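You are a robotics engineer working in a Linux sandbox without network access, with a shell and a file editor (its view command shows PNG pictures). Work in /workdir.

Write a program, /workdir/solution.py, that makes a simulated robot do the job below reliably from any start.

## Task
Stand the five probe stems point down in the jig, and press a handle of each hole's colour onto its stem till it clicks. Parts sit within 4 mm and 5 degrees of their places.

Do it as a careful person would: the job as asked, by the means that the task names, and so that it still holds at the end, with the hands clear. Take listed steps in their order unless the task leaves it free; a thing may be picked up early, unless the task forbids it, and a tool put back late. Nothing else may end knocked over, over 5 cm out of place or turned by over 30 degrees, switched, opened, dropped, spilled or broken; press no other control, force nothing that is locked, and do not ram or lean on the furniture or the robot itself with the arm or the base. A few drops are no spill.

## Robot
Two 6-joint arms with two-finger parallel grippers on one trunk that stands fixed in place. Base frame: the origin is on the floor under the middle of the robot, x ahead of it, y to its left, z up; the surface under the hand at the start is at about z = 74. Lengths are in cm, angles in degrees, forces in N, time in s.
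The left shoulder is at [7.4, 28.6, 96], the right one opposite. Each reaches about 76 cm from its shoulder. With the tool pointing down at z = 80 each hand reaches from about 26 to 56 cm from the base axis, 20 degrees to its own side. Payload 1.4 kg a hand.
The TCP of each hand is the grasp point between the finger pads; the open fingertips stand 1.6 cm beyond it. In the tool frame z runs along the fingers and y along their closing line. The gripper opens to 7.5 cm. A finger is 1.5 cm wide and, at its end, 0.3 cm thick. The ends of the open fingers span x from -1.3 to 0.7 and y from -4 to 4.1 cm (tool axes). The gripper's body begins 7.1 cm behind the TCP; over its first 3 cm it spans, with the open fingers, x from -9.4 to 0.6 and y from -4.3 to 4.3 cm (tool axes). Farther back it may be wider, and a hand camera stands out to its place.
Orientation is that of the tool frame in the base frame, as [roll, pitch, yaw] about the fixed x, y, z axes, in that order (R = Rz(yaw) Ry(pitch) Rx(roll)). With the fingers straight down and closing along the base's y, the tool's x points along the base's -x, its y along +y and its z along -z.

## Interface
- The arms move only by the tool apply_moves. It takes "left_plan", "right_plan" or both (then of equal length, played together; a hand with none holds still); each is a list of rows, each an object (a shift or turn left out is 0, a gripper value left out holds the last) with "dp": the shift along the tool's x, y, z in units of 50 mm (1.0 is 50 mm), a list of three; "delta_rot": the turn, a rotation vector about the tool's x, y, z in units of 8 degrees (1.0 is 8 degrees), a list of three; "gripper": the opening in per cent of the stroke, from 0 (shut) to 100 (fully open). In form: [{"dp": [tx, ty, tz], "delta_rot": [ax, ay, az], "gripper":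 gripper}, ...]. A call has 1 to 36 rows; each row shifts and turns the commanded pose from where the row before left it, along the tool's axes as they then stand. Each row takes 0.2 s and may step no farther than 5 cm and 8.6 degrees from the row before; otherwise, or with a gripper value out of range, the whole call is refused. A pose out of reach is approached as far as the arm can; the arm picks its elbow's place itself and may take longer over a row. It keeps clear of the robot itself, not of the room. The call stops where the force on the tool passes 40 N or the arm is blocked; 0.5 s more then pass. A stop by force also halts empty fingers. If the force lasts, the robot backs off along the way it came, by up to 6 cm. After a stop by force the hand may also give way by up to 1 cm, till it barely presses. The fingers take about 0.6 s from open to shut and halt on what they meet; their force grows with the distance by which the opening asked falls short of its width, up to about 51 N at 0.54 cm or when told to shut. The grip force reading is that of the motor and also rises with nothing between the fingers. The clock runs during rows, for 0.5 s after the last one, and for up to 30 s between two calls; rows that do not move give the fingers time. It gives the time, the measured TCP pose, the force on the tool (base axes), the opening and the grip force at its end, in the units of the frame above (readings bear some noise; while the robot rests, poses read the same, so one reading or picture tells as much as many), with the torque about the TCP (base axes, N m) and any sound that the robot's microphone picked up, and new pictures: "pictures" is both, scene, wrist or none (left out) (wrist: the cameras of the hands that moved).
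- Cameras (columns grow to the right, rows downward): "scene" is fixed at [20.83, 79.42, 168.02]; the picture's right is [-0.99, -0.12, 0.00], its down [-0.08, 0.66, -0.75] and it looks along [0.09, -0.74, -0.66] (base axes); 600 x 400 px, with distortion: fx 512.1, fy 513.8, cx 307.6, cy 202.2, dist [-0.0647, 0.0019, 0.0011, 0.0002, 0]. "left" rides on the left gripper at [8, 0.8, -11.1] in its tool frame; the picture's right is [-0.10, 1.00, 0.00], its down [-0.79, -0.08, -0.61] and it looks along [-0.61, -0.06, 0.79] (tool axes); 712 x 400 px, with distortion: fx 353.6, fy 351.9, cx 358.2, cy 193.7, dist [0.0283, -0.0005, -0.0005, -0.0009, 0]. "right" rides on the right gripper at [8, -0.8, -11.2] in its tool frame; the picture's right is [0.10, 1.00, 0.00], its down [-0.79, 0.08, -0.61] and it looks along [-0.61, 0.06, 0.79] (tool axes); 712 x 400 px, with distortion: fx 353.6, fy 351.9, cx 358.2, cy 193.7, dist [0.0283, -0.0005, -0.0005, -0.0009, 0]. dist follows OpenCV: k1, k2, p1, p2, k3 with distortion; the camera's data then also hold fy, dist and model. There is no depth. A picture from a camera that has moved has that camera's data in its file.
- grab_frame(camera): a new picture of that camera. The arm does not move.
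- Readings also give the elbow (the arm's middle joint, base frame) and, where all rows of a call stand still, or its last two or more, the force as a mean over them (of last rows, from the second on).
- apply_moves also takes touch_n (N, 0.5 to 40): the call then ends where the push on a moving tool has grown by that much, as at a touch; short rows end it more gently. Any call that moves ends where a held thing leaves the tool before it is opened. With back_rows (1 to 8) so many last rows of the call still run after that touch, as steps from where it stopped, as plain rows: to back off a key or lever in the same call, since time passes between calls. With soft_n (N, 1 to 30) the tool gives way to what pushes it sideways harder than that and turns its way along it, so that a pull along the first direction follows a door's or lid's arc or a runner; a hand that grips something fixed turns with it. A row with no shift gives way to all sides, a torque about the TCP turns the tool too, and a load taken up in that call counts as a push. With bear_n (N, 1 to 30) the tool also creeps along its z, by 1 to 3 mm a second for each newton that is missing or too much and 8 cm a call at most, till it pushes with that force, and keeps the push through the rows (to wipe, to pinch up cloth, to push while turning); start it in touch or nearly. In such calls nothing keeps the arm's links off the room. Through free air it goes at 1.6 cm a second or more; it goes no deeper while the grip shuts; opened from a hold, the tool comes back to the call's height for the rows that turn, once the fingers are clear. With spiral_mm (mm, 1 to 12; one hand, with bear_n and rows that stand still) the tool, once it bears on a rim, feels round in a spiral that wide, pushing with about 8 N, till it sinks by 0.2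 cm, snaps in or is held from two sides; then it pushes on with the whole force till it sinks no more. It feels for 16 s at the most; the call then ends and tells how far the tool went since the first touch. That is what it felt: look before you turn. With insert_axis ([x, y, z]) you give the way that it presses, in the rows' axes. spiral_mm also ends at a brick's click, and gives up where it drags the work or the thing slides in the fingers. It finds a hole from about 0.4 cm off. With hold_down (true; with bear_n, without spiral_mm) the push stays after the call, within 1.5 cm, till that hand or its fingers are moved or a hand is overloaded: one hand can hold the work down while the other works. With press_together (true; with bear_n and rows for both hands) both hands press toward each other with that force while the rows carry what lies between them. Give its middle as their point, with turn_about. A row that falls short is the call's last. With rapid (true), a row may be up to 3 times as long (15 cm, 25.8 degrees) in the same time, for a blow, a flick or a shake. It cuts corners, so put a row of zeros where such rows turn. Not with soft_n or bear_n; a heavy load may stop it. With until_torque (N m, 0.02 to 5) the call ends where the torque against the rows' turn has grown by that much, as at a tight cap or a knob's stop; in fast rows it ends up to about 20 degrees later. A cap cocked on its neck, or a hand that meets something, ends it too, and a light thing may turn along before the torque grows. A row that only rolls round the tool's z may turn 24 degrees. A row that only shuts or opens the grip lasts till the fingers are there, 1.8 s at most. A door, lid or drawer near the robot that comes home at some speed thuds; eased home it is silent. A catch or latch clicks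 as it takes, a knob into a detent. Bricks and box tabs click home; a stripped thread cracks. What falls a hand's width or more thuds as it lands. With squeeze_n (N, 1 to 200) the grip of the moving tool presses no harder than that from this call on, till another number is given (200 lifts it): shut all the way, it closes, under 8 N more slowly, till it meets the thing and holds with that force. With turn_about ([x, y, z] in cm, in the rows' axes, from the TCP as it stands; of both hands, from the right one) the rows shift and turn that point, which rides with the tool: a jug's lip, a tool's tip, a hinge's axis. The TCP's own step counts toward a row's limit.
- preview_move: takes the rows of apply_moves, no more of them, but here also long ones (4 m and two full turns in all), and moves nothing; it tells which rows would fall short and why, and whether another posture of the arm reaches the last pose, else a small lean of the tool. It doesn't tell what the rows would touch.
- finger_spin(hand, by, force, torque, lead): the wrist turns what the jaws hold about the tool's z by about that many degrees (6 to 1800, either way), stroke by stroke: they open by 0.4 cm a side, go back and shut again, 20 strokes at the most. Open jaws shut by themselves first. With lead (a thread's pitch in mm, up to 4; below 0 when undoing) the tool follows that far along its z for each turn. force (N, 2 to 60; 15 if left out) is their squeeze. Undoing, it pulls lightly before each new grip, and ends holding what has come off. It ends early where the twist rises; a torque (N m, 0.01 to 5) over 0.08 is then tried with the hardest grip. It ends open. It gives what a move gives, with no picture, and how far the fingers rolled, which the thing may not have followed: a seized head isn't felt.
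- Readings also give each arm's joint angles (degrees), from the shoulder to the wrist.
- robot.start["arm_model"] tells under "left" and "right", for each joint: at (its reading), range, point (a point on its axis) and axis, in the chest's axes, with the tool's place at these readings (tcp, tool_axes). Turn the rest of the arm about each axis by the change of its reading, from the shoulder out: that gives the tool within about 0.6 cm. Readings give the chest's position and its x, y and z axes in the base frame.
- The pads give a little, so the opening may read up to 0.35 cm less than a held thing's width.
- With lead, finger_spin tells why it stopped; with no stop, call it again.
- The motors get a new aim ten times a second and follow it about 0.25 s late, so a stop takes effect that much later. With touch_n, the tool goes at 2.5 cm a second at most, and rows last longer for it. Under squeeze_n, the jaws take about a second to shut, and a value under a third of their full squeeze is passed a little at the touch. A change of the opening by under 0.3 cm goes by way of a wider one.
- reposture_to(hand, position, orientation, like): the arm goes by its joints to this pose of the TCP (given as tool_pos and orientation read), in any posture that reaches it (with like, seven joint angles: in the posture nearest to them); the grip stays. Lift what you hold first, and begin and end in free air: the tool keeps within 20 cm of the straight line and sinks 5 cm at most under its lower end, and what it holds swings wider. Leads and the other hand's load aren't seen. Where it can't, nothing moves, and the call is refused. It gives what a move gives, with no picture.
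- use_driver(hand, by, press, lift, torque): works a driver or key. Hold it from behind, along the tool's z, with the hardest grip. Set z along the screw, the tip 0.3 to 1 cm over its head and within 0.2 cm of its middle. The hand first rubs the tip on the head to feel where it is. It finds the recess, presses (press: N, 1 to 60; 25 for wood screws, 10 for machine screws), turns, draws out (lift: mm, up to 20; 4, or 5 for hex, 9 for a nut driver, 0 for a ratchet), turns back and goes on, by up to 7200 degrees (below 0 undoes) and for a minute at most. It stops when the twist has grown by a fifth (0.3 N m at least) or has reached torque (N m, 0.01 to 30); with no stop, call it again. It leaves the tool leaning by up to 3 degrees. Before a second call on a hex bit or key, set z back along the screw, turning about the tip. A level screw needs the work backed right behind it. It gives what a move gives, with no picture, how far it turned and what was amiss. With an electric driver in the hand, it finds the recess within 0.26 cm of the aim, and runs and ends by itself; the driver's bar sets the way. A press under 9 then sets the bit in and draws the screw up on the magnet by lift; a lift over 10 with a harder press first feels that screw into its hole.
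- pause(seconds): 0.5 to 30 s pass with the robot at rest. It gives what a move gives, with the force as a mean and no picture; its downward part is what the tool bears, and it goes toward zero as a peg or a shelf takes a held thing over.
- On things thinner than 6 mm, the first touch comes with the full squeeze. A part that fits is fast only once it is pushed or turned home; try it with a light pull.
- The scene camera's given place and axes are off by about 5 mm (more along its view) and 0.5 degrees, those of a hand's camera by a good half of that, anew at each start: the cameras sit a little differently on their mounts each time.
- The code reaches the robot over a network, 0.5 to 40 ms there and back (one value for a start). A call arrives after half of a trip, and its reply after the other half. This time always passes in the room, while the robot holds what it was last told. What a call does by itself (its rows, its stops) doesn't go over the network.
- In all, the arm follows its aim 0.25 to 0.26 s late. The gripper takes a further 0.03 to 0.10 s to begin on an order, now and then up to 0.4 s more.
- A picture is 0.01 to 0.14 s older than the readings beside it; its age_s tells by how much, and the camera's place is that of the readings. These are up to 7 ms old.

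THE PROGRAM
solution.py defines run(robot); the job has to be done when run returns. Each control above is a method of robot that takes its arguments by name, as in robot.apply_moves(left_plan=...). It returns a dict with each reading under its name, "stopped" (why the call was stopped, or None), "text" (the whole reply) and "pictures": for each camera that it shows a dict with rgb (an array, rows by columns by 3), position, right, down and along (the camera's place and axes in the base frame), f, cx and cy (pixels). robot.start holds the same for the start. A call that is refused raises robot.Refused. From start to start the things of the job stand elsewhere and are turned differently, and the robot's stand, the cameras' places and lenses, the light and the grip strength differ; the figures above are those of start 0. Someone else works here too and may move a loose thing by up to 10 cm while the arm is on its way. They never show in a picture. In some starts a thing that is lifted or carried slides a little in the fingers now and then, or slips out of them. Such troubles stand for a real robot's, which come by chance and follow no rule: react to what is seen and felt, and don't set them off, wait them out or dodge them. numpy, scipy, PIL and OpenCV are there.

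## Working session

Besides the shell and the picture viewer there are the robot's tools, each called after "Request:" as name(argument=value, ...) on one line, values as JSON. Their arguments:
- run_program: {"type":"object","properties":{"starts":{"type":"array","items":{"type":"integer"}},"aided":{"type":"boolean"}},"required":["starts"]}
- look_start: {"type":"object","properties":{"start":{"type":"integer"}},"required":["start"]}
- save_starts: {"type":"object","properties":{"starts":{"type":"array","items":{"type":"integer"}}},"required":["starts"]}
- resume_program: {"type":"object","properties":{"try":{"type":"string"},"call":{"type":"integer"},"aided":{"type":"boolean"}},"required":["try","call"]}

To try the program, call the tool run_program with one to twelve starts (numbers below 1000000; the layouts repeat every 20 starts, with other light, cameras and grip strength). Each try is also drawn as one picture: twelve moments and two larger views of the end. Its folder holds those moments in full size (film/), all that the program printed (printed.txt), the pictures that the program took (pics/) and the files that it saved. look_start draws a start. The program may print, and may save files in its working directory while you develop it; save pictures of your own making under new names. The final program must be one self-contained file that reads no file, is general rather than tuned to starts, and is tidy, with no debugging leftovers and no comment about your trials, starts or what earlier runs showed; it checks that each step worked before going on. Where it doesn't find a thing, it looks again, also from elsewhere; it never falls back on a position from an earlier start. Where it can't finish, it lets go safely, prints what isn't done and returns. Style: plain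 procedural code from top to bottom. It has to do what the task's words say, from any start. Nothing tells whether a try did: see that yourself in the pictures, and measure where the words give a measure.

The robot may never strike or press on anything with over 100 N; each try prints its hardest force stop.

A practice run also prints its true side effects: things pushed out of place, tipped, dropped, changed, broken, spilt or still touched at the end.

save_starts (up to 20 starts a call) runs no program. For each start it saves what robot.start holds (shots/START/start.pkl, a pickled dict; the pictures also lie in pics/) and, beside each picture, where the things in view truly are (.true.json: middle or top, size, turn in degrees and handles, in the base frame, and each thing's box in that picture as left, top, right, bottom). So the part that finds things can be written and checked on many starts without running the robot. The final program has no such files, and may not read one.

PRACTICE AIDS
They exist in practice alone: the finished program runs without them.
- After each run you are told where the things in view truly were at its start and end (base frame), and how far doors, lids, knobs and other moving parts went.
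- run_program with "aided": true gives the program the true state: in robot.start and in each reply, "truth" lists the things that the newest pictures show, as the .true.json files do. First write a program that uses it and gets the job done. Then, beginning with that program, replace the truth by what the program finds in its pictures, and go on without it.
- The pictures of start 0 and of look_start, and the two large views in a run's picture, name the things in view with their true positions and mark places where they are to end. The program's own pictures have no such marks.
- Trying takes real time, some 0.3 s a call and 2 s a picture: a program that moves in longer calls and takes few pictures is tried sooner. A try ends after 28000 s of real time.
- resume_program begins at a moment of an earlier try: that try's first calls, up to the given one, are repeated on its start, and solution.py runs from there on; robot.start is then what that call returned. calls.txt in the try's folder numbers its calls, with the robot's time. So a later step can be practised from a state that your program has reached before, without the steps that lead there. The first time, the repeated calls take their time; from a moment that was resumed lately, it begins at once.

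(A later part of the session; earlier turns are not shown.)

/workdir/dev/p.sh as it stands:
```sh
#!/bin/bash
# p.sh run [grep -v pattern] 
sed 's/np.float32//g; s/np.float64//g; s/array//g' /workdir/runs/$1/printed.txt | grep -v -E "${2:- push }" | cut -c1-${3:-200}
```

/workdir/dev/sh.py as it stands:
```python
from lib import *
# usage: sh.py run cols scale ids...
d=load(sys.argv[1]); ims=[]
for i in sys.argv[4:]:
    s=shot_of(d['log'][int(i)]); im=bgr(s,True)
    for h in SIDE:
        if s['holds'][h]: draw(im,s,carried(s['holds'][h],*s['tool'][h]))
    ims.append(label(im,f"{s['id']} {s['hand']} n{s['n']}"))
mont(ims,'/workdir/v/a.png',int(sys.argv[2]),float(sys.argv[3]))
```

```bash
cd /workdir; dev/p.sh 023_start1 XXXX 210 | awk '/^== black black/{f=1} /^== blue blue/{f=0} f' | head -130
```

```text
== black black n 256 t 427.3
   survey 68 right [34.01  1.61] [(([33.16,  4.37]), 'f0.50 s1.00 e0.51'), (([46.86,  2.79]), 'f0.39 s1.00 e0.08')]
   grip ((9.059392189212982), ('right', 0, (0.0))) 11
   examine 70 right [33.28  4.25 75.49] [ 0.14  0.99 -0.  ] [['f0.52 s1.00 e0.52', 'f0.60 s1.00 e0.50'], ['f0.36 s1.00 e0.43', 'f0.43 s1.00 e0.41']]
      truth {'centre': [33.2, 4.7, 75.7], 'yaw': 76.0, 'tilt': 90}
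   grip ((9.059392189212982), ('right', 0, (0.0))) 11
   low 71 [ 0.05 -0.08 -0.  ] ['f0.60 s1.00 e0.51']
   down 269 [-0.02 -0.07 -0.23] [-1.7 -0.8  4.7]
   shut 1.6 [-0.03  0.03 -0.2 ]
   lifted 72 [ 2.95 -0.04  0.18] [-1.  0.  0.] ['f0.75 s0.32 e0.85']
   watch left 1168 sight -70.0 [-70.  38.  28.  60.] seen 1.00 [ 56.06  23.82  70.59  40.46  97.08 -64.7 ]
   measure 73 [-0.69 -0.    0.38] [ 0.33  0.   -6.38] ['f0.22 s0.31 e0.26']
   measure 73 [-0.69 -0.    0.45] [  1.09   0.   -11.38] ['f0.23 s0.26 e0.28']
   measure 74 [0.63 0.   0.05] [ 0.19 -0.   -4.87] ['f0.23 s0.30 e0.50']
   measure 74 [0.2  0.   1.62] [  3.79  -0.   -20.74] ['f0.31 s0.29 e0.62']
   stem [ 0.1   0.19 -0.46] [('left', 'f0.63 s0.80 e0.23')]
   measure 76 [-0.42 -0.   -0.98] [-1.75  0.    5.36] ['f0.44 s0.21 e0.62']
   stem [ 0.04  0.25 -0.41] [('left', 'f0.63 s0.79 e0.24'), ('right', 'f0.50 s0.24 e0.37')]
      push 288 deep -1.82 force 0.0 off [ 0.01 -0.04] tilt [0.08 0.17] lead [-1.01  1.4   0.58 -1.95 -1.37  0.25] F [-0.7  1.3  4.2]
      push 289 deep -1.19 force 0.0 off [-0.02 -0.1 ] tilt [0.04 0.02] lead [-0.95  1.48  0.49 -1.97 -1.48  0.22] F [-0.6  1.   2.1]
      push 290 deep -0.57 force 0.0 off [ 0.09 -0.04] tilt [ 0.07 -0.04] lead [-0.83  1.26  0.7  -2.   -1.4   0.2 ] F [-0.5  1.4  2.6]
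      push 291 deep -0.10 force 0.0 off [-0.04 -0.07] tilt [-0.04 -0.07] lead [-0.82  1.57  0.7  -2.25 -1.42  0.14] F [-0.7  0.5  3.5]
      push 292 deep 0.51 force 0.0 off [ 0.07 -0.05] tilt [-0.04 -0.07] lead [-0.68  1.42  0.75 -2.09 -1.32  0.11] F [-0.4  0.4  3.8]
      push 293 deep 0.64 force 0.0 off [0.22 0.01] tilt [-1.15 -0.29] lead [-0.54  1.56  0.65 -0.93 -1.08  0.11] F [0.1 0.8 3.4]
      push 294 deep 0.68 force 1.0 off [0.2  0.02] tilt [-1.06 -0.3 ] lead [-0.54  1.16  0.28  2.7  -0.81  0.1 ] F [1.  1.1 1.8]
      push 295 deep 0.88 force 2.0 off [0.07 0.05] tilt [-0.46 -0.19] lead [-0.57  0.94  0.05  5.61 -0.71  0.04] F [-0.2  0.3 -0.3]
      push 296 deep 0.94 force 2.0 off [-0.04  0.02] tilt [ 0.14 -0.06] lead [-0.45  0.97  0.07  5.72 -0.52 -0.  ] F [ 0.6  0.1 -0.1]
      push 297 deep 1.03 force 3.3 off [-0.08 -0.02] tilt [0.54 0.03] lead [-0.47  1.47  0.71  6.52 -0.36 -0.03] F [ 1.1 -0.8  0.5]
      push 298 deep 1.08 force 4.9 off [-0.11 -0.03] tilt [0.68 0.11] lead [-0.48  2.14  1.52  7.2  -0.37 -0.03] F [1.  0.3 4.2]
      push 299 deep 1.21 force 6.7 off [-0.2  -0.05] tilt [0.76 0.12] lead [-0.44  2.98  2.2   8.34 -0.32 -0.07] F [2.3 0.3 6.8]
      push 300 deep 1.37 force 8.8 off [-0.15 -0.04] tilt [0.64 0.12] lead [-0.43  3.75  2.92 10.09 -0.19 -0.01] F [ 1.3 -0.6 10.8]
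      push 301 deep 1.46 force 9.2 off [-0.09 -0.03] tilt [0.03 0.  ] lead [-0.35  3.95  2.81 10.96 -0.22 -0.07] F [-0.6 -0.1 10.4]
   STOP 302 stopped in row 2 (right hand): the arm was blocked; the commanded pose is now the measured one
      push 302 deep 1.14 force 9.4 off [0.15 0.02] tilt [-0.78 -0.15] lead [0. 0. 0. 0. 0. 0.] F [ 1.1 -0.3 -0.1]
   PUSHED black nudge [0 0] deep 1.14 False
   measure 78 [-0.16  0.    0.51] [ 1.41 -0.   -4.44] ['f0.42 s0.21 e0.72']
   stem [ 0.37  0.37 -0.18] [('left', 'f0.63 s0.80 e0.23')]
   measure 80 [-0.05 -0.   -0.06] [-0.05  0.    0.15] ['f0.68 s0.20 e0.65']
   stem [ 0.59  0.13 -0.46] [('left', 'f0.61 s0.74 e0.29'), ('right', 'f0.42 s0.40 e0.29')]
      push 313 deep -0.78 force 0.0 off [0.03 0.11] tilt [0.35 0.16] lead [-0.31  0.54  1.2  -2.94 -0.65  0.39] F [-0.8  0.6  2.1]
      push 314 deep -0.18 force 0.0 off [-0.01  0.09] tilt [-0.25  0.02] lead [-0.57  0.77  0.95 -2.01 -1.06  0.33] F [0.4 0.9 3.8]
      push 315 deep -0.17 force 0.0 off [0.25 0.06] tilt [-1.04 -0.41] lead [-0.39  1.05  1.12 -1.34 -0.56  0.28] F [-0.2  1.8  4.1]
      push 316 deep -0.08 force 1.0 off [0.26 0.06] tilt [-1.14 -0.43] lead [-0.23  0.68  0.6   2.61 -0.08  0.22] F [-0.7  1.5  3.3]
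      push 317 deep -0.07 force 2.0 off [0.26 0.06] tilt [-1.06 -0.42] lead [-0.12  0.44  0.27  6.06  0.34  0.19] F [-1.1  0.1  0.9]
      push 318 deep -0.03 force 2.0 off [0.05 0.02] tilt [ 0.34 -0.15] lead [0.07 0.29 0.66 5.62 0.75 0.16] F [ 0.4 -0.1  1.9]
   PUSHED black nudge [0.   0.35] deep -0.03 False
   measure 82 [0.07 0.   0.03] [ 0.03 -0.   -0.08] ['f0.43 s0.22 e0.67']
   stem [ 0.26  0.05 -0.39] [('left', 'f0.62 s0.78 e0.23'), ('right', 'f0.45 s0.13 e0.39')]
   measure 84 [0.04 0.   0.02] [ 0.01 -0.   -0.03] ['f0.63 s0.21 e0.86']
   stem [ 0.29  0.02 -0.38] [('left', 'f0.62 s0.78 e0.23'), ('right', 'f0.44 s0.39 e0.31')]
      push 329 deep -0.58 force 0.0 off [-0.05 -0.07] tilt [0.3  0.27] lead [-0.36  0.55  0.95 -2.48 -0.59  0.52] F [0.1 1.7 3.4]
      push 330 deep -0.05 force 0.0 off [ 0.14 -0.03] tilt [-0.29  0.11] lead [-0.32  0.57  1.06 -2.16 -0.55  0.7 ] F [-0.2  0.8  3.4]
      push 331 deep 0.01 force 0.0 off [0.34 0.04] tilt [-1.5 -0.4] lead [-0.28  0.85  0.85 -0.47 -0.62  0.55] F [-0.1 -0.1  4.2]
      push 332 deep 0.04 force 1.0 off [0.31 0.05] tilt [-1.42 -0.51] lead [-0.22  0.52  0.16  3.86 -0.52  0.29] F [-0.2  0.7  2.2]
      push 333 deep 0.14 force 2.0 off [0.17 0.03] tilt [-0.25 -0.32] lead [-0.22  0.41  0.33  6.06 -0.43  0.04] F [0.1 0.5 0.9]
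      push 334 deep 0.13 force 2.0 off [0.04 0.03] tilt [-0.03 -0.31] lead [-0.06  0.32  0.31  6.31 -0.21 -0.15] F [0.6 0.9 0.5]
   PUSHED black nudge [ 0.   -0.35] deep 0.13 False
   measure 86 [-0.27  0.    1.17] [ 3.7  -0.   -8.15] ['f0.23 s0.26 e0.46']
   measure 86 [-0.52  0.    1.4 ] [  9.79  -0.   -17.09] ['f0.38 s0.26 e0.65']
   stem [ 0.15  0.19 -0.3 ] [('left', 'f0.63 s0.77 e0.24')]
   measure 88 [ 0.47 -0.   -1.3 ] [-4.76  0.    6.64] ['f0.30 s0.28 e0.51']
   measure 88 [-1.5   0.    0.03] [-11.25   0.01  21.69] ['f0.56 s0.50 e0.01']
   stem [ 0.24  0.06 -0.38] [('left', 'f0.63 s0.77 e0.24'), ('right', 'f0.50 s0.44 e0.21')]
      push 346 deep -2.03 force 0.0 off [-0.09  0.07] tilt [0.22 0.56] lead [-0.28 -0.59  0.58 -2.44 -0.34  1.08] F [4.7 2.5 0.2]
      push 347 deep -1.44 force 0.0 off [-0.04 -0.13] tilt [-0.05 -0.04] lead [-0.11  0.83  0.39 -2.37 -0.29  1.06] F [-0.1  1.   3.6]
      push 348 deep -0.86 force 0.0 off [-0.03 -0.09] tilt [ 0.09 -0.12] lead [ 0.19  0.98  0.47 -2.53 -0.22  0.94] F [ 0.  -1.3  2.3]
      push 349 deep -0.20 force 0.0 off [-0.06 -0.05] tilt [ 0.1  -0.16] lead [ 0.47  1.01  0.33 -2.41 -0.03  0.81] F [-1.1  0.2  4.2]
      push 350 deep 0.49 force 0.0 off [-0.11 -0.05] tilt [0.29 0.34] lead [ 0.54  1.25  0.53 -3.09  0.37  0.08] F [ 0.5 -0.8  4.1]
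      push 351 deep 1.28 force 0.0 off [-0.14  0.05] tilt [0.19 0.33] lead [ 0.48  1.26  0.35 -2.64  0.61  0.72] F [-0.3 -1.4  3.1]
      push 352 deep 2.05 force 0.0 off [-0.16  0.06] tilt [0.26 0.18] lead [ 0.42  1.31  0.31 -2.68  0.71  0.83] F [ 0.2 -0.8  3.4]
      push 353 deep 2.99 force 0.0 off [-0.13  0.07] tilt [0.26 0.16] lead [ 0.4   0.89  0.23 -2.12  0.93  1.  ] F [ 0.9 -0.1  3.9]
      push 354 deep 3.72 force 0.0 off [-0.19  0.07] tilt [0.42 0.03] lead [ 0.39  1.15  0.36 -2.66  1.06  1.01] F [0.4 0.2 3.8]
   PUSHED black nudge [0 0] deep 3.72 False
   measure 90 [-0. -0.  0.] [-0. -0.  0.] []
   measure 90 [ 1.94 -0.   -1.45] [ 0.07 -0.   -0.27] ['f0.44 s0.32 e0.63']
   stem [ 0.25  0.07 -0.37] [('left', 'f0.62 s0.77 e0.24'), ('right', 'f0.56 s0.36 e0.42')]
   measure 92 [ 0.08 -0.   -0.08] [ 0.8  -0.   -2.65] ['f0.63 s0.21 e0.61']
   stem [ 0.25  0.06 -0.4 ] [('left', 'f0.63 s0.67 e0.29'), ('right', 'f0.45 s0.41 e0.24')]
      push 365 deep -0.18 force 0.0 off [-0.22 -0.02] tilt [ 0.76 -0.01] lead [ 0.34  0.71 -1.33  0.14  0.47  0.84] F [-6.4 -0.9 -1.6]
      push 366 deep -0.06 force 0.0 off [0.12 0.05] tilt [-0.26  0.15] lead [ 0.18  1.2   1.2  -1.51 -0.5  -0.15] F [-0.3 -0.8  3.9]
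      push 367 deep 0.02 force 1.0 off [0.03 0.15] tilt [-0.35  0.15] lead [ 0.32  1.25  1.25  0.53 -0.14  0.18] F [-0.7  1.9  4.2]
      push 368 deep 0.06 force 2.0 off [0.01 0.13] tilt [-0.36  0.16] lead [ 0.07  1.41  1.3   2.47 -0.06  0.43] F [ 1.1 -0.1  4.3]
      push 369 deep 0.02 force 2.0 off [0.03 0.13] tilt [-0.33  0.17] lead [-0.08  1.37  1.23  2.75  0.21  0.8 ] F [-1.9 -0.8  3.9]
   PUSHED black nudge [0.  0.7] deep 0.02 False
   measure 94 [-0.02  0.    0.09] [ 0.09 -0.   -0.27] ['f0.52 s0.22 e0.76']
   stem [ 0.36  0.36 -0.2 ] [('left', 'f0.60 s0.79 e0.23')]
   measure 96 [ 0.02 -0.   -0.03] [-0.02  0.    0.07] ['f0.56 s0.21 e0.81']
   stem [ 0.59  0.14 -0.39] [('left', 'f0.58 s0.78 e0.23'), ('right', 'f0.49 s0.33 e0.39')]
      push 380 deep -1.10 force 0.0 off [-0.01  0.04] tilt [0.36 0.29] lead [-0.29  0.63  0.82 -2.52 -0.7   0.81] F [-0.5  0.5  3.9]
      push 381 deep -0.32 force 0.0 off [-0.09  0.02] tilt [0.3  0.16] lead [-0.34  0.67  0.75 -2.7  -0.65  0.88] F [0.3 0.6 3. ]
      push 382 deep -0.02 force 0.0 off [0.18 0.05] tilt [-0.62  0.  ] lead [-0.38  0.79  0.94 -2.14 -0.64  0.96] F [-0.8  0.3  4.5]
      push 383 deep 0.02 force 0.0 off [0.25 0.06] tilt [-1.13 -0.32] lead [-0.33  1.02  1.01 -1.24 -0.45  0.86] F [-0.2  0.1  4.8]
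      push 384 deep 0.04 force 1.0 off [0.24 0.06] tilt [-1.1  -0.31] lead [-0.31  0.78  0.61  2.36 -0.38  0.78] F [-0.3  1.4  2.6]
      push 385 deep 0.08 force 2.0 off [0.21 0.06] tilt [-0.92 -0.35] lead [-0.24  0.52  0.32  5.72 -0.05  0.61] F [-1.  -0.4  1.4]
      push 386 deep 0.15 force 2.0 off [ 0.08 -0.01] tilt [ 0.01 -0.22] lead [-0.09  0.34  0.33  6.05  0.17  0.44] F [0.3 1.9 0.9]
      push 387 deep 0.14 force 2.0 off [ 0.02 -0.02] tilt [ 0.2  -0.19] lead [-0.01  0.29  0.54  5.75  0.3   0.28] F [-0.2  0.2  1.7]
   PUSHED black nudge [ 0.  -0.7] deep 0.14 False
   measure 98 [-0.16  0.    1.08] [ 3.05 -0.   -7.41] ['f0.28 s0.28 e0.45']
   measure 98 [-0.33  0.    1.25] [  7.64  -0.   -15.09] ['f0.30 s0.24 e0.59']
   stem [ 0.13  0.02 -0.37] [('left', 'f0.62 s0.76 e0.24'), ('right', 'f0.46 s0.13 e0.39')]
   measure 100 [ 0.37 -0.   -1.22] [-4.32  0.    7.14] ['f0.34 s0.27 e0.53']
   measure 100 [-1.23  0.    0.24] [-9.28  0.   21.14] ['f0.59 s0.52 e-0.01']
   stem [ 0.14  0.01 -0.37] [('left', 'f0.62 s0.76 e0.24'), ('right', 'f0.47 s0.40 e0.33')]
      push 398 deep -1.41 force 0.0 off [-0.28 -0.17] tilt [0.86 0.07] lead [ 0.11 -0.78  0.85 -2.67 -0.26  0.64] F [4.8 2.7 0.2]
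      push 399 deep -0.67 force 0.0 off [-0.09 -0.07] tilt [ 0.16 -0.09] lead [ 0.44  0.65  0.6  -2.38 -0.13  0.61] F [-1.   1.   3.2]
      push 400 deep -0.08 force 0.0 off [ 0.08 -0.05] tilt [ 0.16 -0.09] lead [ 0.43  0.66  0.87 -2.69  0.43  0.54] F [-0.8  0.5  2.9]
      push 401 deep 0.77 force 0.0 off [-0.13 -0.05] tilt [ 0.35 -0.04] lead [ 0.42  0.66  0.6  -2.45  0.4   0.42] F [-0.5 -0.8  3.8]
      push 402 deep 1.37 force 0.0 off [ 0.06 -0.02] tilt [ 0.35 -0.04] lead [ 0.61  0.81  1.   -3.23  0.58  0.38] F [0.4 0.1 4.1]
      push 403 deep 2.29 force 0.0 off [-0.09 -0.02] tilt [ 0.25 -0.07] lead [ 0.81  0.33  0.7  -1.94  0.77  0.29] F [-0.3  0.5  4.5]
      push 404 deep 3.29 force 0.0 off [-0.1  -0.02] tilt [0.85 0.02] lead [ 0.73  0.51  0.8  -2.62  0.83  0.22] F [ 0.9 -1.4  3.9]
      push 405 deep 4.23 force 0.0 off [-0.19 -0.03] tilt [ 0.32 -0.06] lead [ 0.74  0.39  0.36 -2.    0.91  0.14] F [ 0.1 -0.8  3.3]
   PUSHED black nudge [0.35 0.  ] deep 4.23 False
   measure 102 [ 0.  0. -0.] [ 0.  0. -0.] []
   measure 102 [-0.02  0.    0.65] [ 0.07  0.   24.31] ['f0.43 s0.77 e0.10']
   stem [ 0.13 -0.04 -0.39] [('left', 'f0.63 s0.77 e0.25'), ('right', 'f0.55 s0.34 e0.44')]
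At the black hole: a pose is out of reach of the right arm.
== black black n 420 t 671.5
   survey 104 left [33.26  4.13] [(([32.37,  2.01]), 'f0.55 s1.00 e0.70'), (([46.09,  3.  ]), 'f0.36 s1.00 e0.06'), (([45.42, 19.42]), 'f0.35 s1.00 e0.25'), (([41.29, 33.92]), 'f0.23 s0.75 e-0.01')]
   grip ((12.914761129621459), ('right', 10, (0.0))) 13
   examine 106 right [32.48  1.76 75.76] [0.16 0.99 0.01] [['f0.47 s1.00 e0.49', 'f0.52 s0.82 e0.52'], ['f0.38 s1.00 e0.39', 'f0.42 s0.81 e0.47']]
      truth {'centre': [32.5, 2.3, 75.6], 'yaw': 173.0, 'tilt': 88}
   grip ((12.44867700048035), ('right', 10, (0.0))) 13
   low 107 [ 0.01 -0.06 -0.  ] ['f0.58 s1.00 e0.58']
   down 434 [-0.14 -0.22 -0.38] [2.6 4.2 7.1]
   shut 1.63 [ 0.05 -0.1  -0.25]
   lifted 108 [ 2.98 -0.11  0.76] [-0.99 -0.   -0.17] ['f0.57 s0.37 e0.56']
   watch left 1302 sight -70.0 [ -70.   38.   24. -105.] seen 1.00 [27.99 50.73 48.5  43.29 45.67 76.57]
   measure 109 [-0.  0.  0.] [-0.  0.  0.] []
   measure 109 [1.14 0.   0.75] [ 1.61 -0.   -6.82] ['f0.33 s0.42 e0.62']
   stem [ 0.15  0.12 -0.33] [('left', 'f0.56 s1.00 e0.23')]
```

View /workdir/runs/023_start6/film.png

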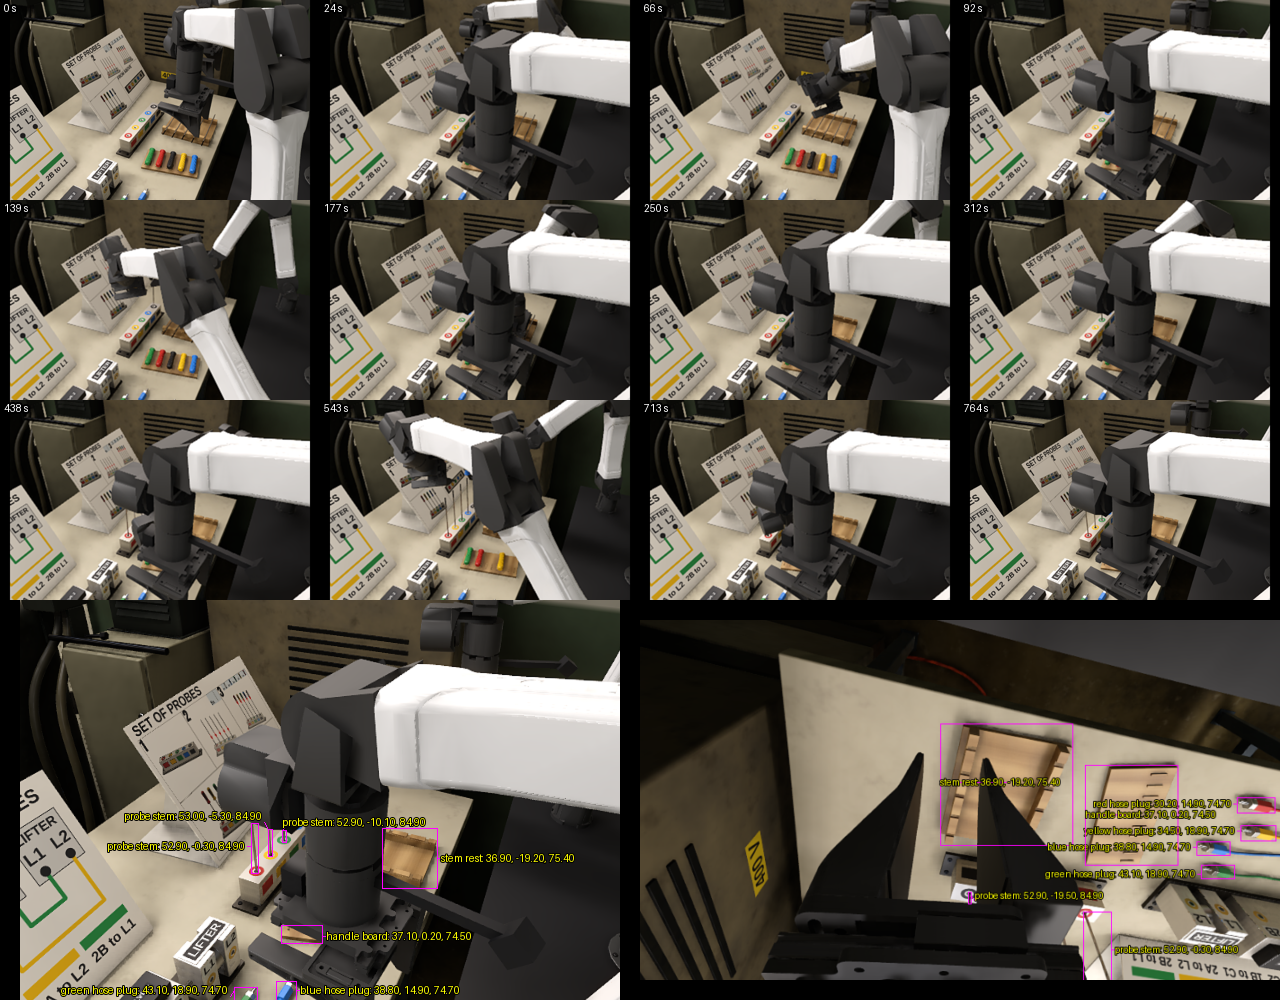

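```bash
cd /workdir/dev; python3 sh.py 023_start1 2 0.95 72 73 74 76 77 78 80 109
```

```text
(no output)
```

View /workdir/v/a.png

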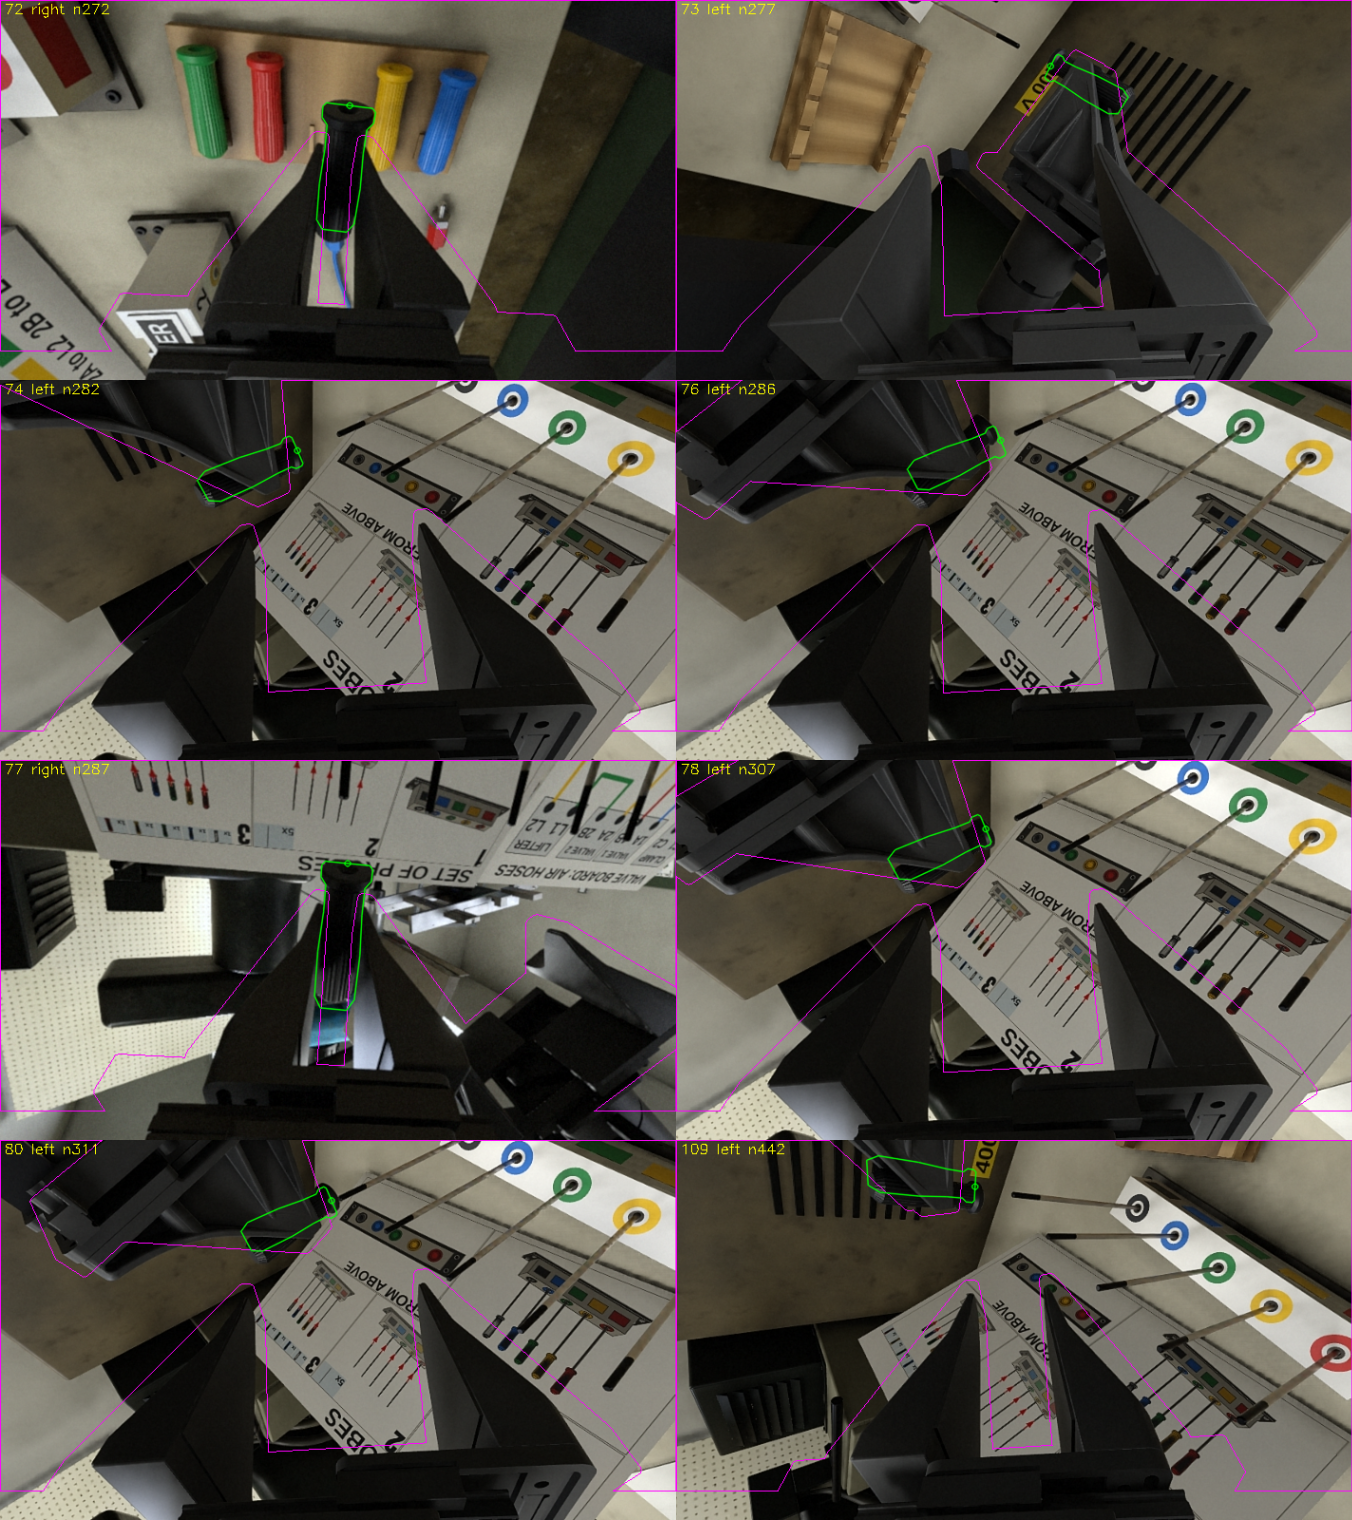

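```bash
cd /workdir; dev/p.sh 023_start1 XXXX 190 | awk '/^== green green/{f=1} /^== red red/{f=0} f' | head -100
```

```text
== green green n 503 t 801.8
   survey 124 left [26.99  4.79] [(([41.51,  3.59]), 'f0.55 s0.75 e0.01')]
   survey 125 left [30.01  0.  ] []
   survey 126 left [22.01  0.  ] []
   survey 127 left [30.01 16.  ] [(([41.26,  2.91]), 'f0.81 s0.81 e0.72')]
   grip ((29.674123182957526), ('right', 0, (-8.0))) 5
   examine 129 right [41.51  2.84 75.68] [ 0.14  0.99 -0.02] [['f0.84 s1.00 e0.57', 'f0.86 s0.92 e0.57'], ['f0.53 s1.00 e0.39', 'f0.59 s0.91 e0.43']]
      truth {'centre': [41.5, 3.3, 75.7], 'yaw': 76.0, 'tilt': 90}
   grip ((29.48241489924325), ('right', 0, (-8.0))) 3
   low 130 [ 0.04 -0.09 -0.  ] ['f0.84 s1.00 e0.57']
   down 524 [ 0.1   0.11 -0.35] [-6.3 -6.9  5.3]
   shut 1.6 [ 0.04  0.08 -0.26]
   lifted 131 [ 2.96 -0.07  0.26] [-1.   -0.03  0.  ] ['f0.63 s0.35 e0.66']
   watch left 810 sight -90.0 [ -70.   38.   24. -105.] seen 1.00 [17.92 42.56 61.58 48.77 40.18 63.3 ]
   measure 132 [-0.09  0.    0.69] [0.01 0.   1.13] ['f0.88 s0.45 e0.91']
   stem [ 0.5   0.28 -0.26] [('left', 'f0.51 s1.00 e0.19')]
   measure 134 [-0.04 -0.    0.01] [0.   0.   0.18] ['f0.90 s0.42 e0.93']
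   stem [ 0.54  0.21 -0.39] [('left', 'f0.50 s1.00 e0.18'), ('right', 'f0.26 s0.27 e0.23')]
      push 538 deep -1.23 force 0.0 off [-0.11  0.1 ] tilt [0.09 0.01] lead [-0.32  1.07  0.53 -2.7  -0.32 -1.22] F [0.2 0.7 3.1]
      push 539 deep -0.43 force 0.0 off [-0.1   0.06] tilt [0.1  0.02] lead [-0.41  0.81  0.36 -2.18 -0.56 -1.28] F [0.2 0.2 3.7]
      push 540 deep 0.03 force 0.0 off [-0.1  -0.02] tilt [-0.26 -0.16] lead [-0.52  1.03  0.22 -1.79 -0.62 -1.22] F [-0.3  1.1  4.1]
      push 541 deep 0.07 force 0.0 off [0.09 0.07] tilt [-1.31 -0.36] lead [-0.63  0.93  0.14  0.08 -0.69 -0.51] F [-1.4  0.2  4. ]
      push 542 deep 0.12 force 1.0 off [0.07 0.08] tilt [-1.04 -0.35] lead [-0.76  0.12  0.11  4.04 -0.87 -0.11] F [-1.   1.  -0.3]
      push 543 deep 0.15 force 2.0 off [-0.02 -0.01] tilt [-0.12 -0.18] lead [-0.7   0.33  0.17  5.72 -0.59 -0.17] F [-0.7  1.1  0.5]
      push 544 deep 0.16 force 2.0 off [-0.   -0.01] tilt [-0.09 -0.15] lead [-0.64  0.28  0.05  5.99 -0.48 -0.26] F [-2.7 -0.5  1.1]
   PUSHED green nudge [0 0] deep 0.16 False
   measure 136 [-0.01 -0.   -0.  ] [0.   0.   0.17] ['f0.90 s0.44 e0.93']
   stem [ 0.52  0.27 -0.17] [('left', 'f0.52 s1.00 e0.18')]
   measure 138 [0.04 0.   0.02] [0.   0.   0.06] ['f0.89 s0.42 e0.91']
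   stem [ 0.64  0.08 -0.43] [('left', 'f0.49 s1.00 e0.18'), ('right', 'f0.25 s0.28 e0.18')]
      push 555 deep -1.09 force 0.0 off [-0.21  0.02] tilt [ 0.28 -0.29] lead [-0.25  1.36  0.22 -2.8  -0.45 -0.9 ] F [-0.1  0.5  3.2]
      push 556 deep -0.31 force 0.0 off [-0.14  0.09] tilt [ 0.15 -0.27] lead [-0.45  1.28 -0.06 -2.33 -0.46 -1.17] F [-0.9  1.7  3.7]
      push 557 deep 0.02 force 0.0 off [-0.03  0.06] tilt [-0.56 -0.47] lead [-0.53  1.4   0.3  -1.53 -0.45 -1.18] F [0.6 2.2 4.1]
      push 558 deep 0.05 force 0.0 off [0.09 0.12] tilt [-1.18 -0.71] lead [-0.62  1.44  0.27 -0.02 -0.53 -0.93] F [-1.7  1.4  5. ]
      push 559 deep 0.05 force 1.0 off [0.13 0.08] tilt [-1.18 -0.67] lead [-0.58  0.54  0.22  4.16 -0.25 -0.62] F [-0.2  1.6  0.9]
      push 560 deep 0.14 force 2.0 off [-0.04 -0.11] tilt [-0.06  0.26] lead [-0.45  0.87  0.15  5.84  0.09 -0.37] F [-0.9  1.5  0.9]
      push 561 deep 0.13 force 2.0 off [ 0.   -0.08] tilt [0.02 0.32] lead [-0.39  0.97  0.03  5.81  0.21 -0.06] F [-0.5  0.5  2. ]
   PUSHED green nudge [0.   0.35] deep 0.13 False
   measure 140 [-0.04 -0.   -0.02] [-0.   -0.   -0.14] ['f0.89 s0.44 e0.91']
   stem [ 0.48  0.24 -0.1 ] [('left', 'f0.50 s1.00 e0.19')]
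   measure 142 [ 0.06  0.   -0.05] [ 0.   -0.    0.02] ['f0.88 s0.43 e0.92']
   stem [ 0.61 -0.12 -0.43] [('left', 'f0.49 s1.00 e0.19'), ('right', 'f0.27 s0.25 e0.26')]
      push 572 deep -1.23 force 0.0 off [ 0.04 -0.07] tilt [0.05 0.12] lead [-0.37  0.67  0.4  -2.11 -0.56 -0.97] F [-0.6  0.9  3.2]
      push 573 deep -0.43 force 0.0 off [-0.01 -0.06] tilt [0.19 0.35] lead [ 0.13  0.54  0.38 -2.03  0.44 -0.78] F [ 1.1 -0.6  3.5]
      push 574 deep -0.00 force 0.0 off [-0.02 -0.01] tilt [-0.05 -0.51] lead [ 0.15  1.16  0.49 -2.37  0.27 -0.18] F [ 0.7 -1.1  4.3]
      push 575 deep 0.02 force 0.0 off [0.13 0.14] tilt [-1.18 -1.39] lead [ 0.13  1.2   0.53 -0.94 -0.38 -0.78] F [ 1.2 -1.5  5.4]
      push 576 deep 0.06 force 1.0 off [0.08 0.11] tilt [-1.15 -1.11] lead [ 0.06  0.26  0.41  3.4  -0.51 -0.94] F [2.1 1.1 0.2]
      push 577 deep 0.12 force 2.0 off [-0.01  0.  ] tilt [-0.58 -0.35] lead [ 0.02  0.02  0.33  6.23 -0.49 -0.82] F [0.4 0.1 0.3]
      push 578 deep 0.11 force 2.0 off [-0.04 -0.02] tilt [0.33 0.36] lead [-0.01  0.34  0.47  5.35 -0.61 -0.75] F [-0.4 -0.2  0.1]
   PUSHED green nudge [ 0.   -0.35] deep 0.11 False
   measure 144 [-0.06  0.    0.05] [-0.  -0.  -0.1] ['f0.90 s0.45 e0.94']
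   stem [ 0.55 -0.03 -0.37] [('left', 'f0.50 s1.00 e0.20'), ('right', 'f0.21 s0.12 e0.18')]
   measure 146 [0.02 0.   0.02] [0.   0.   0.06] ['f0.90 s0.43 e0.92']
   stem [ 0.53 -0.07 -0.41] [('left', 'f0.49 s1.00 e0.23'), ('right', 'f0.29 s0.33 e0.20')]
      push 589 deep -0.65 force 0.0 off [-0.09 -0.05] tilt [0.29 0.07] lead [ 0.42  0.93  0.3  -2.26  0.8  -0.9 ] F [ 1.5 -1.   3.3]
      push 590 deep -0.10 force 0.0 off [-0.15 -0.07] tilt [ 0.2  -0.01] lead [ 0.36  1.45  0.25 -2.78  0.69 -1.06] F [1.5 0.  3.9]
      push 591 deep 0.76 force 0.0 off [-0.09  0.02] tilt [0.27 0.05] lead [ 0.24  1.18  0.15 -2.48  0.51 -1.22] F [ 1.2 -0.7  3.5]
      push 592 deep 1.51 force 0.0 off [-0.07 -0.07] tilt [0.04 0.39] lead [-0.13  0.92  0.34 -2.1  -0.42 -0.76] F [-0.3  0.3  4.7]
      push 593 deep 1.64 force 0.0 off [0.08 0.13] tilt [-0.67 -0.81] lead [-0.18  1.26  0.47 -1.72 -0.44  0.01] F [-0.7  1.3  4.9]
      push 594 deep 1.79 force 1.0 off [0.02 0.09] tilt [-0.41 -0.7 ] lead [-0.37  0.76  0.59  0.87 -0.63 -0.34] F [-0.1  0.4  3.2]
      push 595 deep 2.39 force 2.1 off [-0.2  -0.06] tilt [0.71 0.21] lead [-0.35  0.74  0.48  2.21 -0.44 -0.56] F [1.4 1.4 2.3]
      push 596 deep 2.48 force 1.3 off [-0.03  0.06] tilt [-0.12 -0.37] lead [-0.42  1.83  0.51  1.3  -0.62 -0.83] F [-1.2  0.1  5.6]
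   SOUND 597 heard: snap
      push 597 deep 2.54 force 2.5 off [-0.04  0.07] tilt [-0.05 -0.32] lead [-0.43  2.04  0.7   3.03 -0.37 -1.21] F [-1.   1.7  5.1]
   PUSHED green nudge [0 0] deep 2.54 True
   shows 148 green f0.86 s0.82 e0.73 off -0.50
== yellow yellow n 602 t 929.0
   survey 149 right [41.52  2.9 ] [(([46.78, -7.51]), 'f0.27 s1.00 e0.31')]
   survey 150 right [38.01  0.  ] []
   survey 151 right [46.01  0.  ] [(([46.6 , -7.47]), 'f0.25 s1.00 e0.27')]
   survey 152 left [38.01 16.  ] [(([30.82,  4.43]), 'f0.79 s0.63 e0.79')]
   survey 153 left [46.01 16.  ] []
   survey 154 left [30.01  0.  ] [(([30.89,  4.57]), 'f0.79 s1.00 e0.77')]
   grip ((13.488843772553704), ('right', 0, (0.0))) 11
   examine 156 right [30.91  4.27 75.84] [ 0.15  0.99 -0.01] [['f0.81 s1.00 e0.56', 'f0.84 s0.94 e0.59'], ['f0.55 s1.00 e0.37', 'f0.61 s0.92 e0.39']]
      truth {'centre': [30.8, 4.8, 75.7], 'yaw': 76.0, 'tilt': 90}
   grip ((13.488843772553704), ('right', 0, (0.0))) 11
   low 157 [ 0.05 -0.04 -0.  ] ['f0.85 s0.98 e0.61']
   down 627 [ 0.05  0.08 -0.26] [-1.7 -0.9  6.9]
   shut 1.6 [ 0.07  0.07 -0.22]
   lifted 158 [ 2.93 -0.01  0.23] [-1.    0.03 -0.  ] ['f0.60 s0.33 e0.60']
   watch left 642 sight -95.0 [ -75.   38.   24. -105.] seen 1.00 [12.41 52.35 42.68 71.96 36.44 46.2 ]
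At the yellow hole: the left arm does not get where it is sent.
== yellow yellow n 646 t 1009.8
   survey 159 left [30.91  4.32] [(([30.97,  4.75]), 'f0.73 s1.00 e0.80')]
   grip ((21.123433480084703), ('right', 10, (-8.0))) 11
   examine 161 right [30.82  4.35 76.24] [ 0.13  0.99 -0.01] [['f0.76 s1.00 e0.38', 'f0.76 s0.82 e0.51'], ['f0.52 s1.00 e0.35', 'f0.56 s0.83 e0.37']]
      truth {'centre': [30.9, 5.1, 75.7], 'yaw': 77.0, 'tilt': 90}
   grip ((21.123433480084703), ('right', 10, (-8.0))) 11
   low 162 [0.11 0.18 0.  ] ['f0.77 s1.00 e0.51']
   down 659 [ 0.03  0.   -0.11] [-0.5  0.7  3.7]
   shut 1.56 [ 0.07 -0.   -0.02]
   lifted 163 [ 2.86 -0.13  0.54] [-0.98  0.   -0.17] ['f0.44 s0.31 e0.47']
   watch left 553 sight -95.0 [ -75.   38.   24. -105.] seen 1.00 [12.41 52.35 42.68 71.96 36.44 46.2 ]
   measure 164 [-0.35  0.    1.07] [ 1.33 -0.   -5.76] ['f0.49 s0.34 e0.68']
   stem [ 0.52  0.24 -0.27] [('left', 'f0.52 s1.00 e0.23')]
   measure 166 [0.04 0.   0.  ] [-1.59  0.    7.42] ['f0.84 s0.36 e0.87']
   stem [ 0.6   0.16 -0.37] [('left', 'f0.51 s1.00 e0.23'), ('right', 'f0.48 s0.38 e0.36')]
      push 673 deep -0.66 force 0.0 off [-0.04  0.18] tilt [ 0.47 -0.45] lead [ 0.39  0.86  0.57 -2.62  0.93 -1.27] F [ 0.9 -0.8  3.4]
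      push 674 deep 0.05 force 0.0 off [-0.06  0.06] tilt [-0.01  0.02] lead [ 0.29  0.76  0.38 -2.17  0.98 -1.21] F [ 0.5 -0.8  2.6]
```

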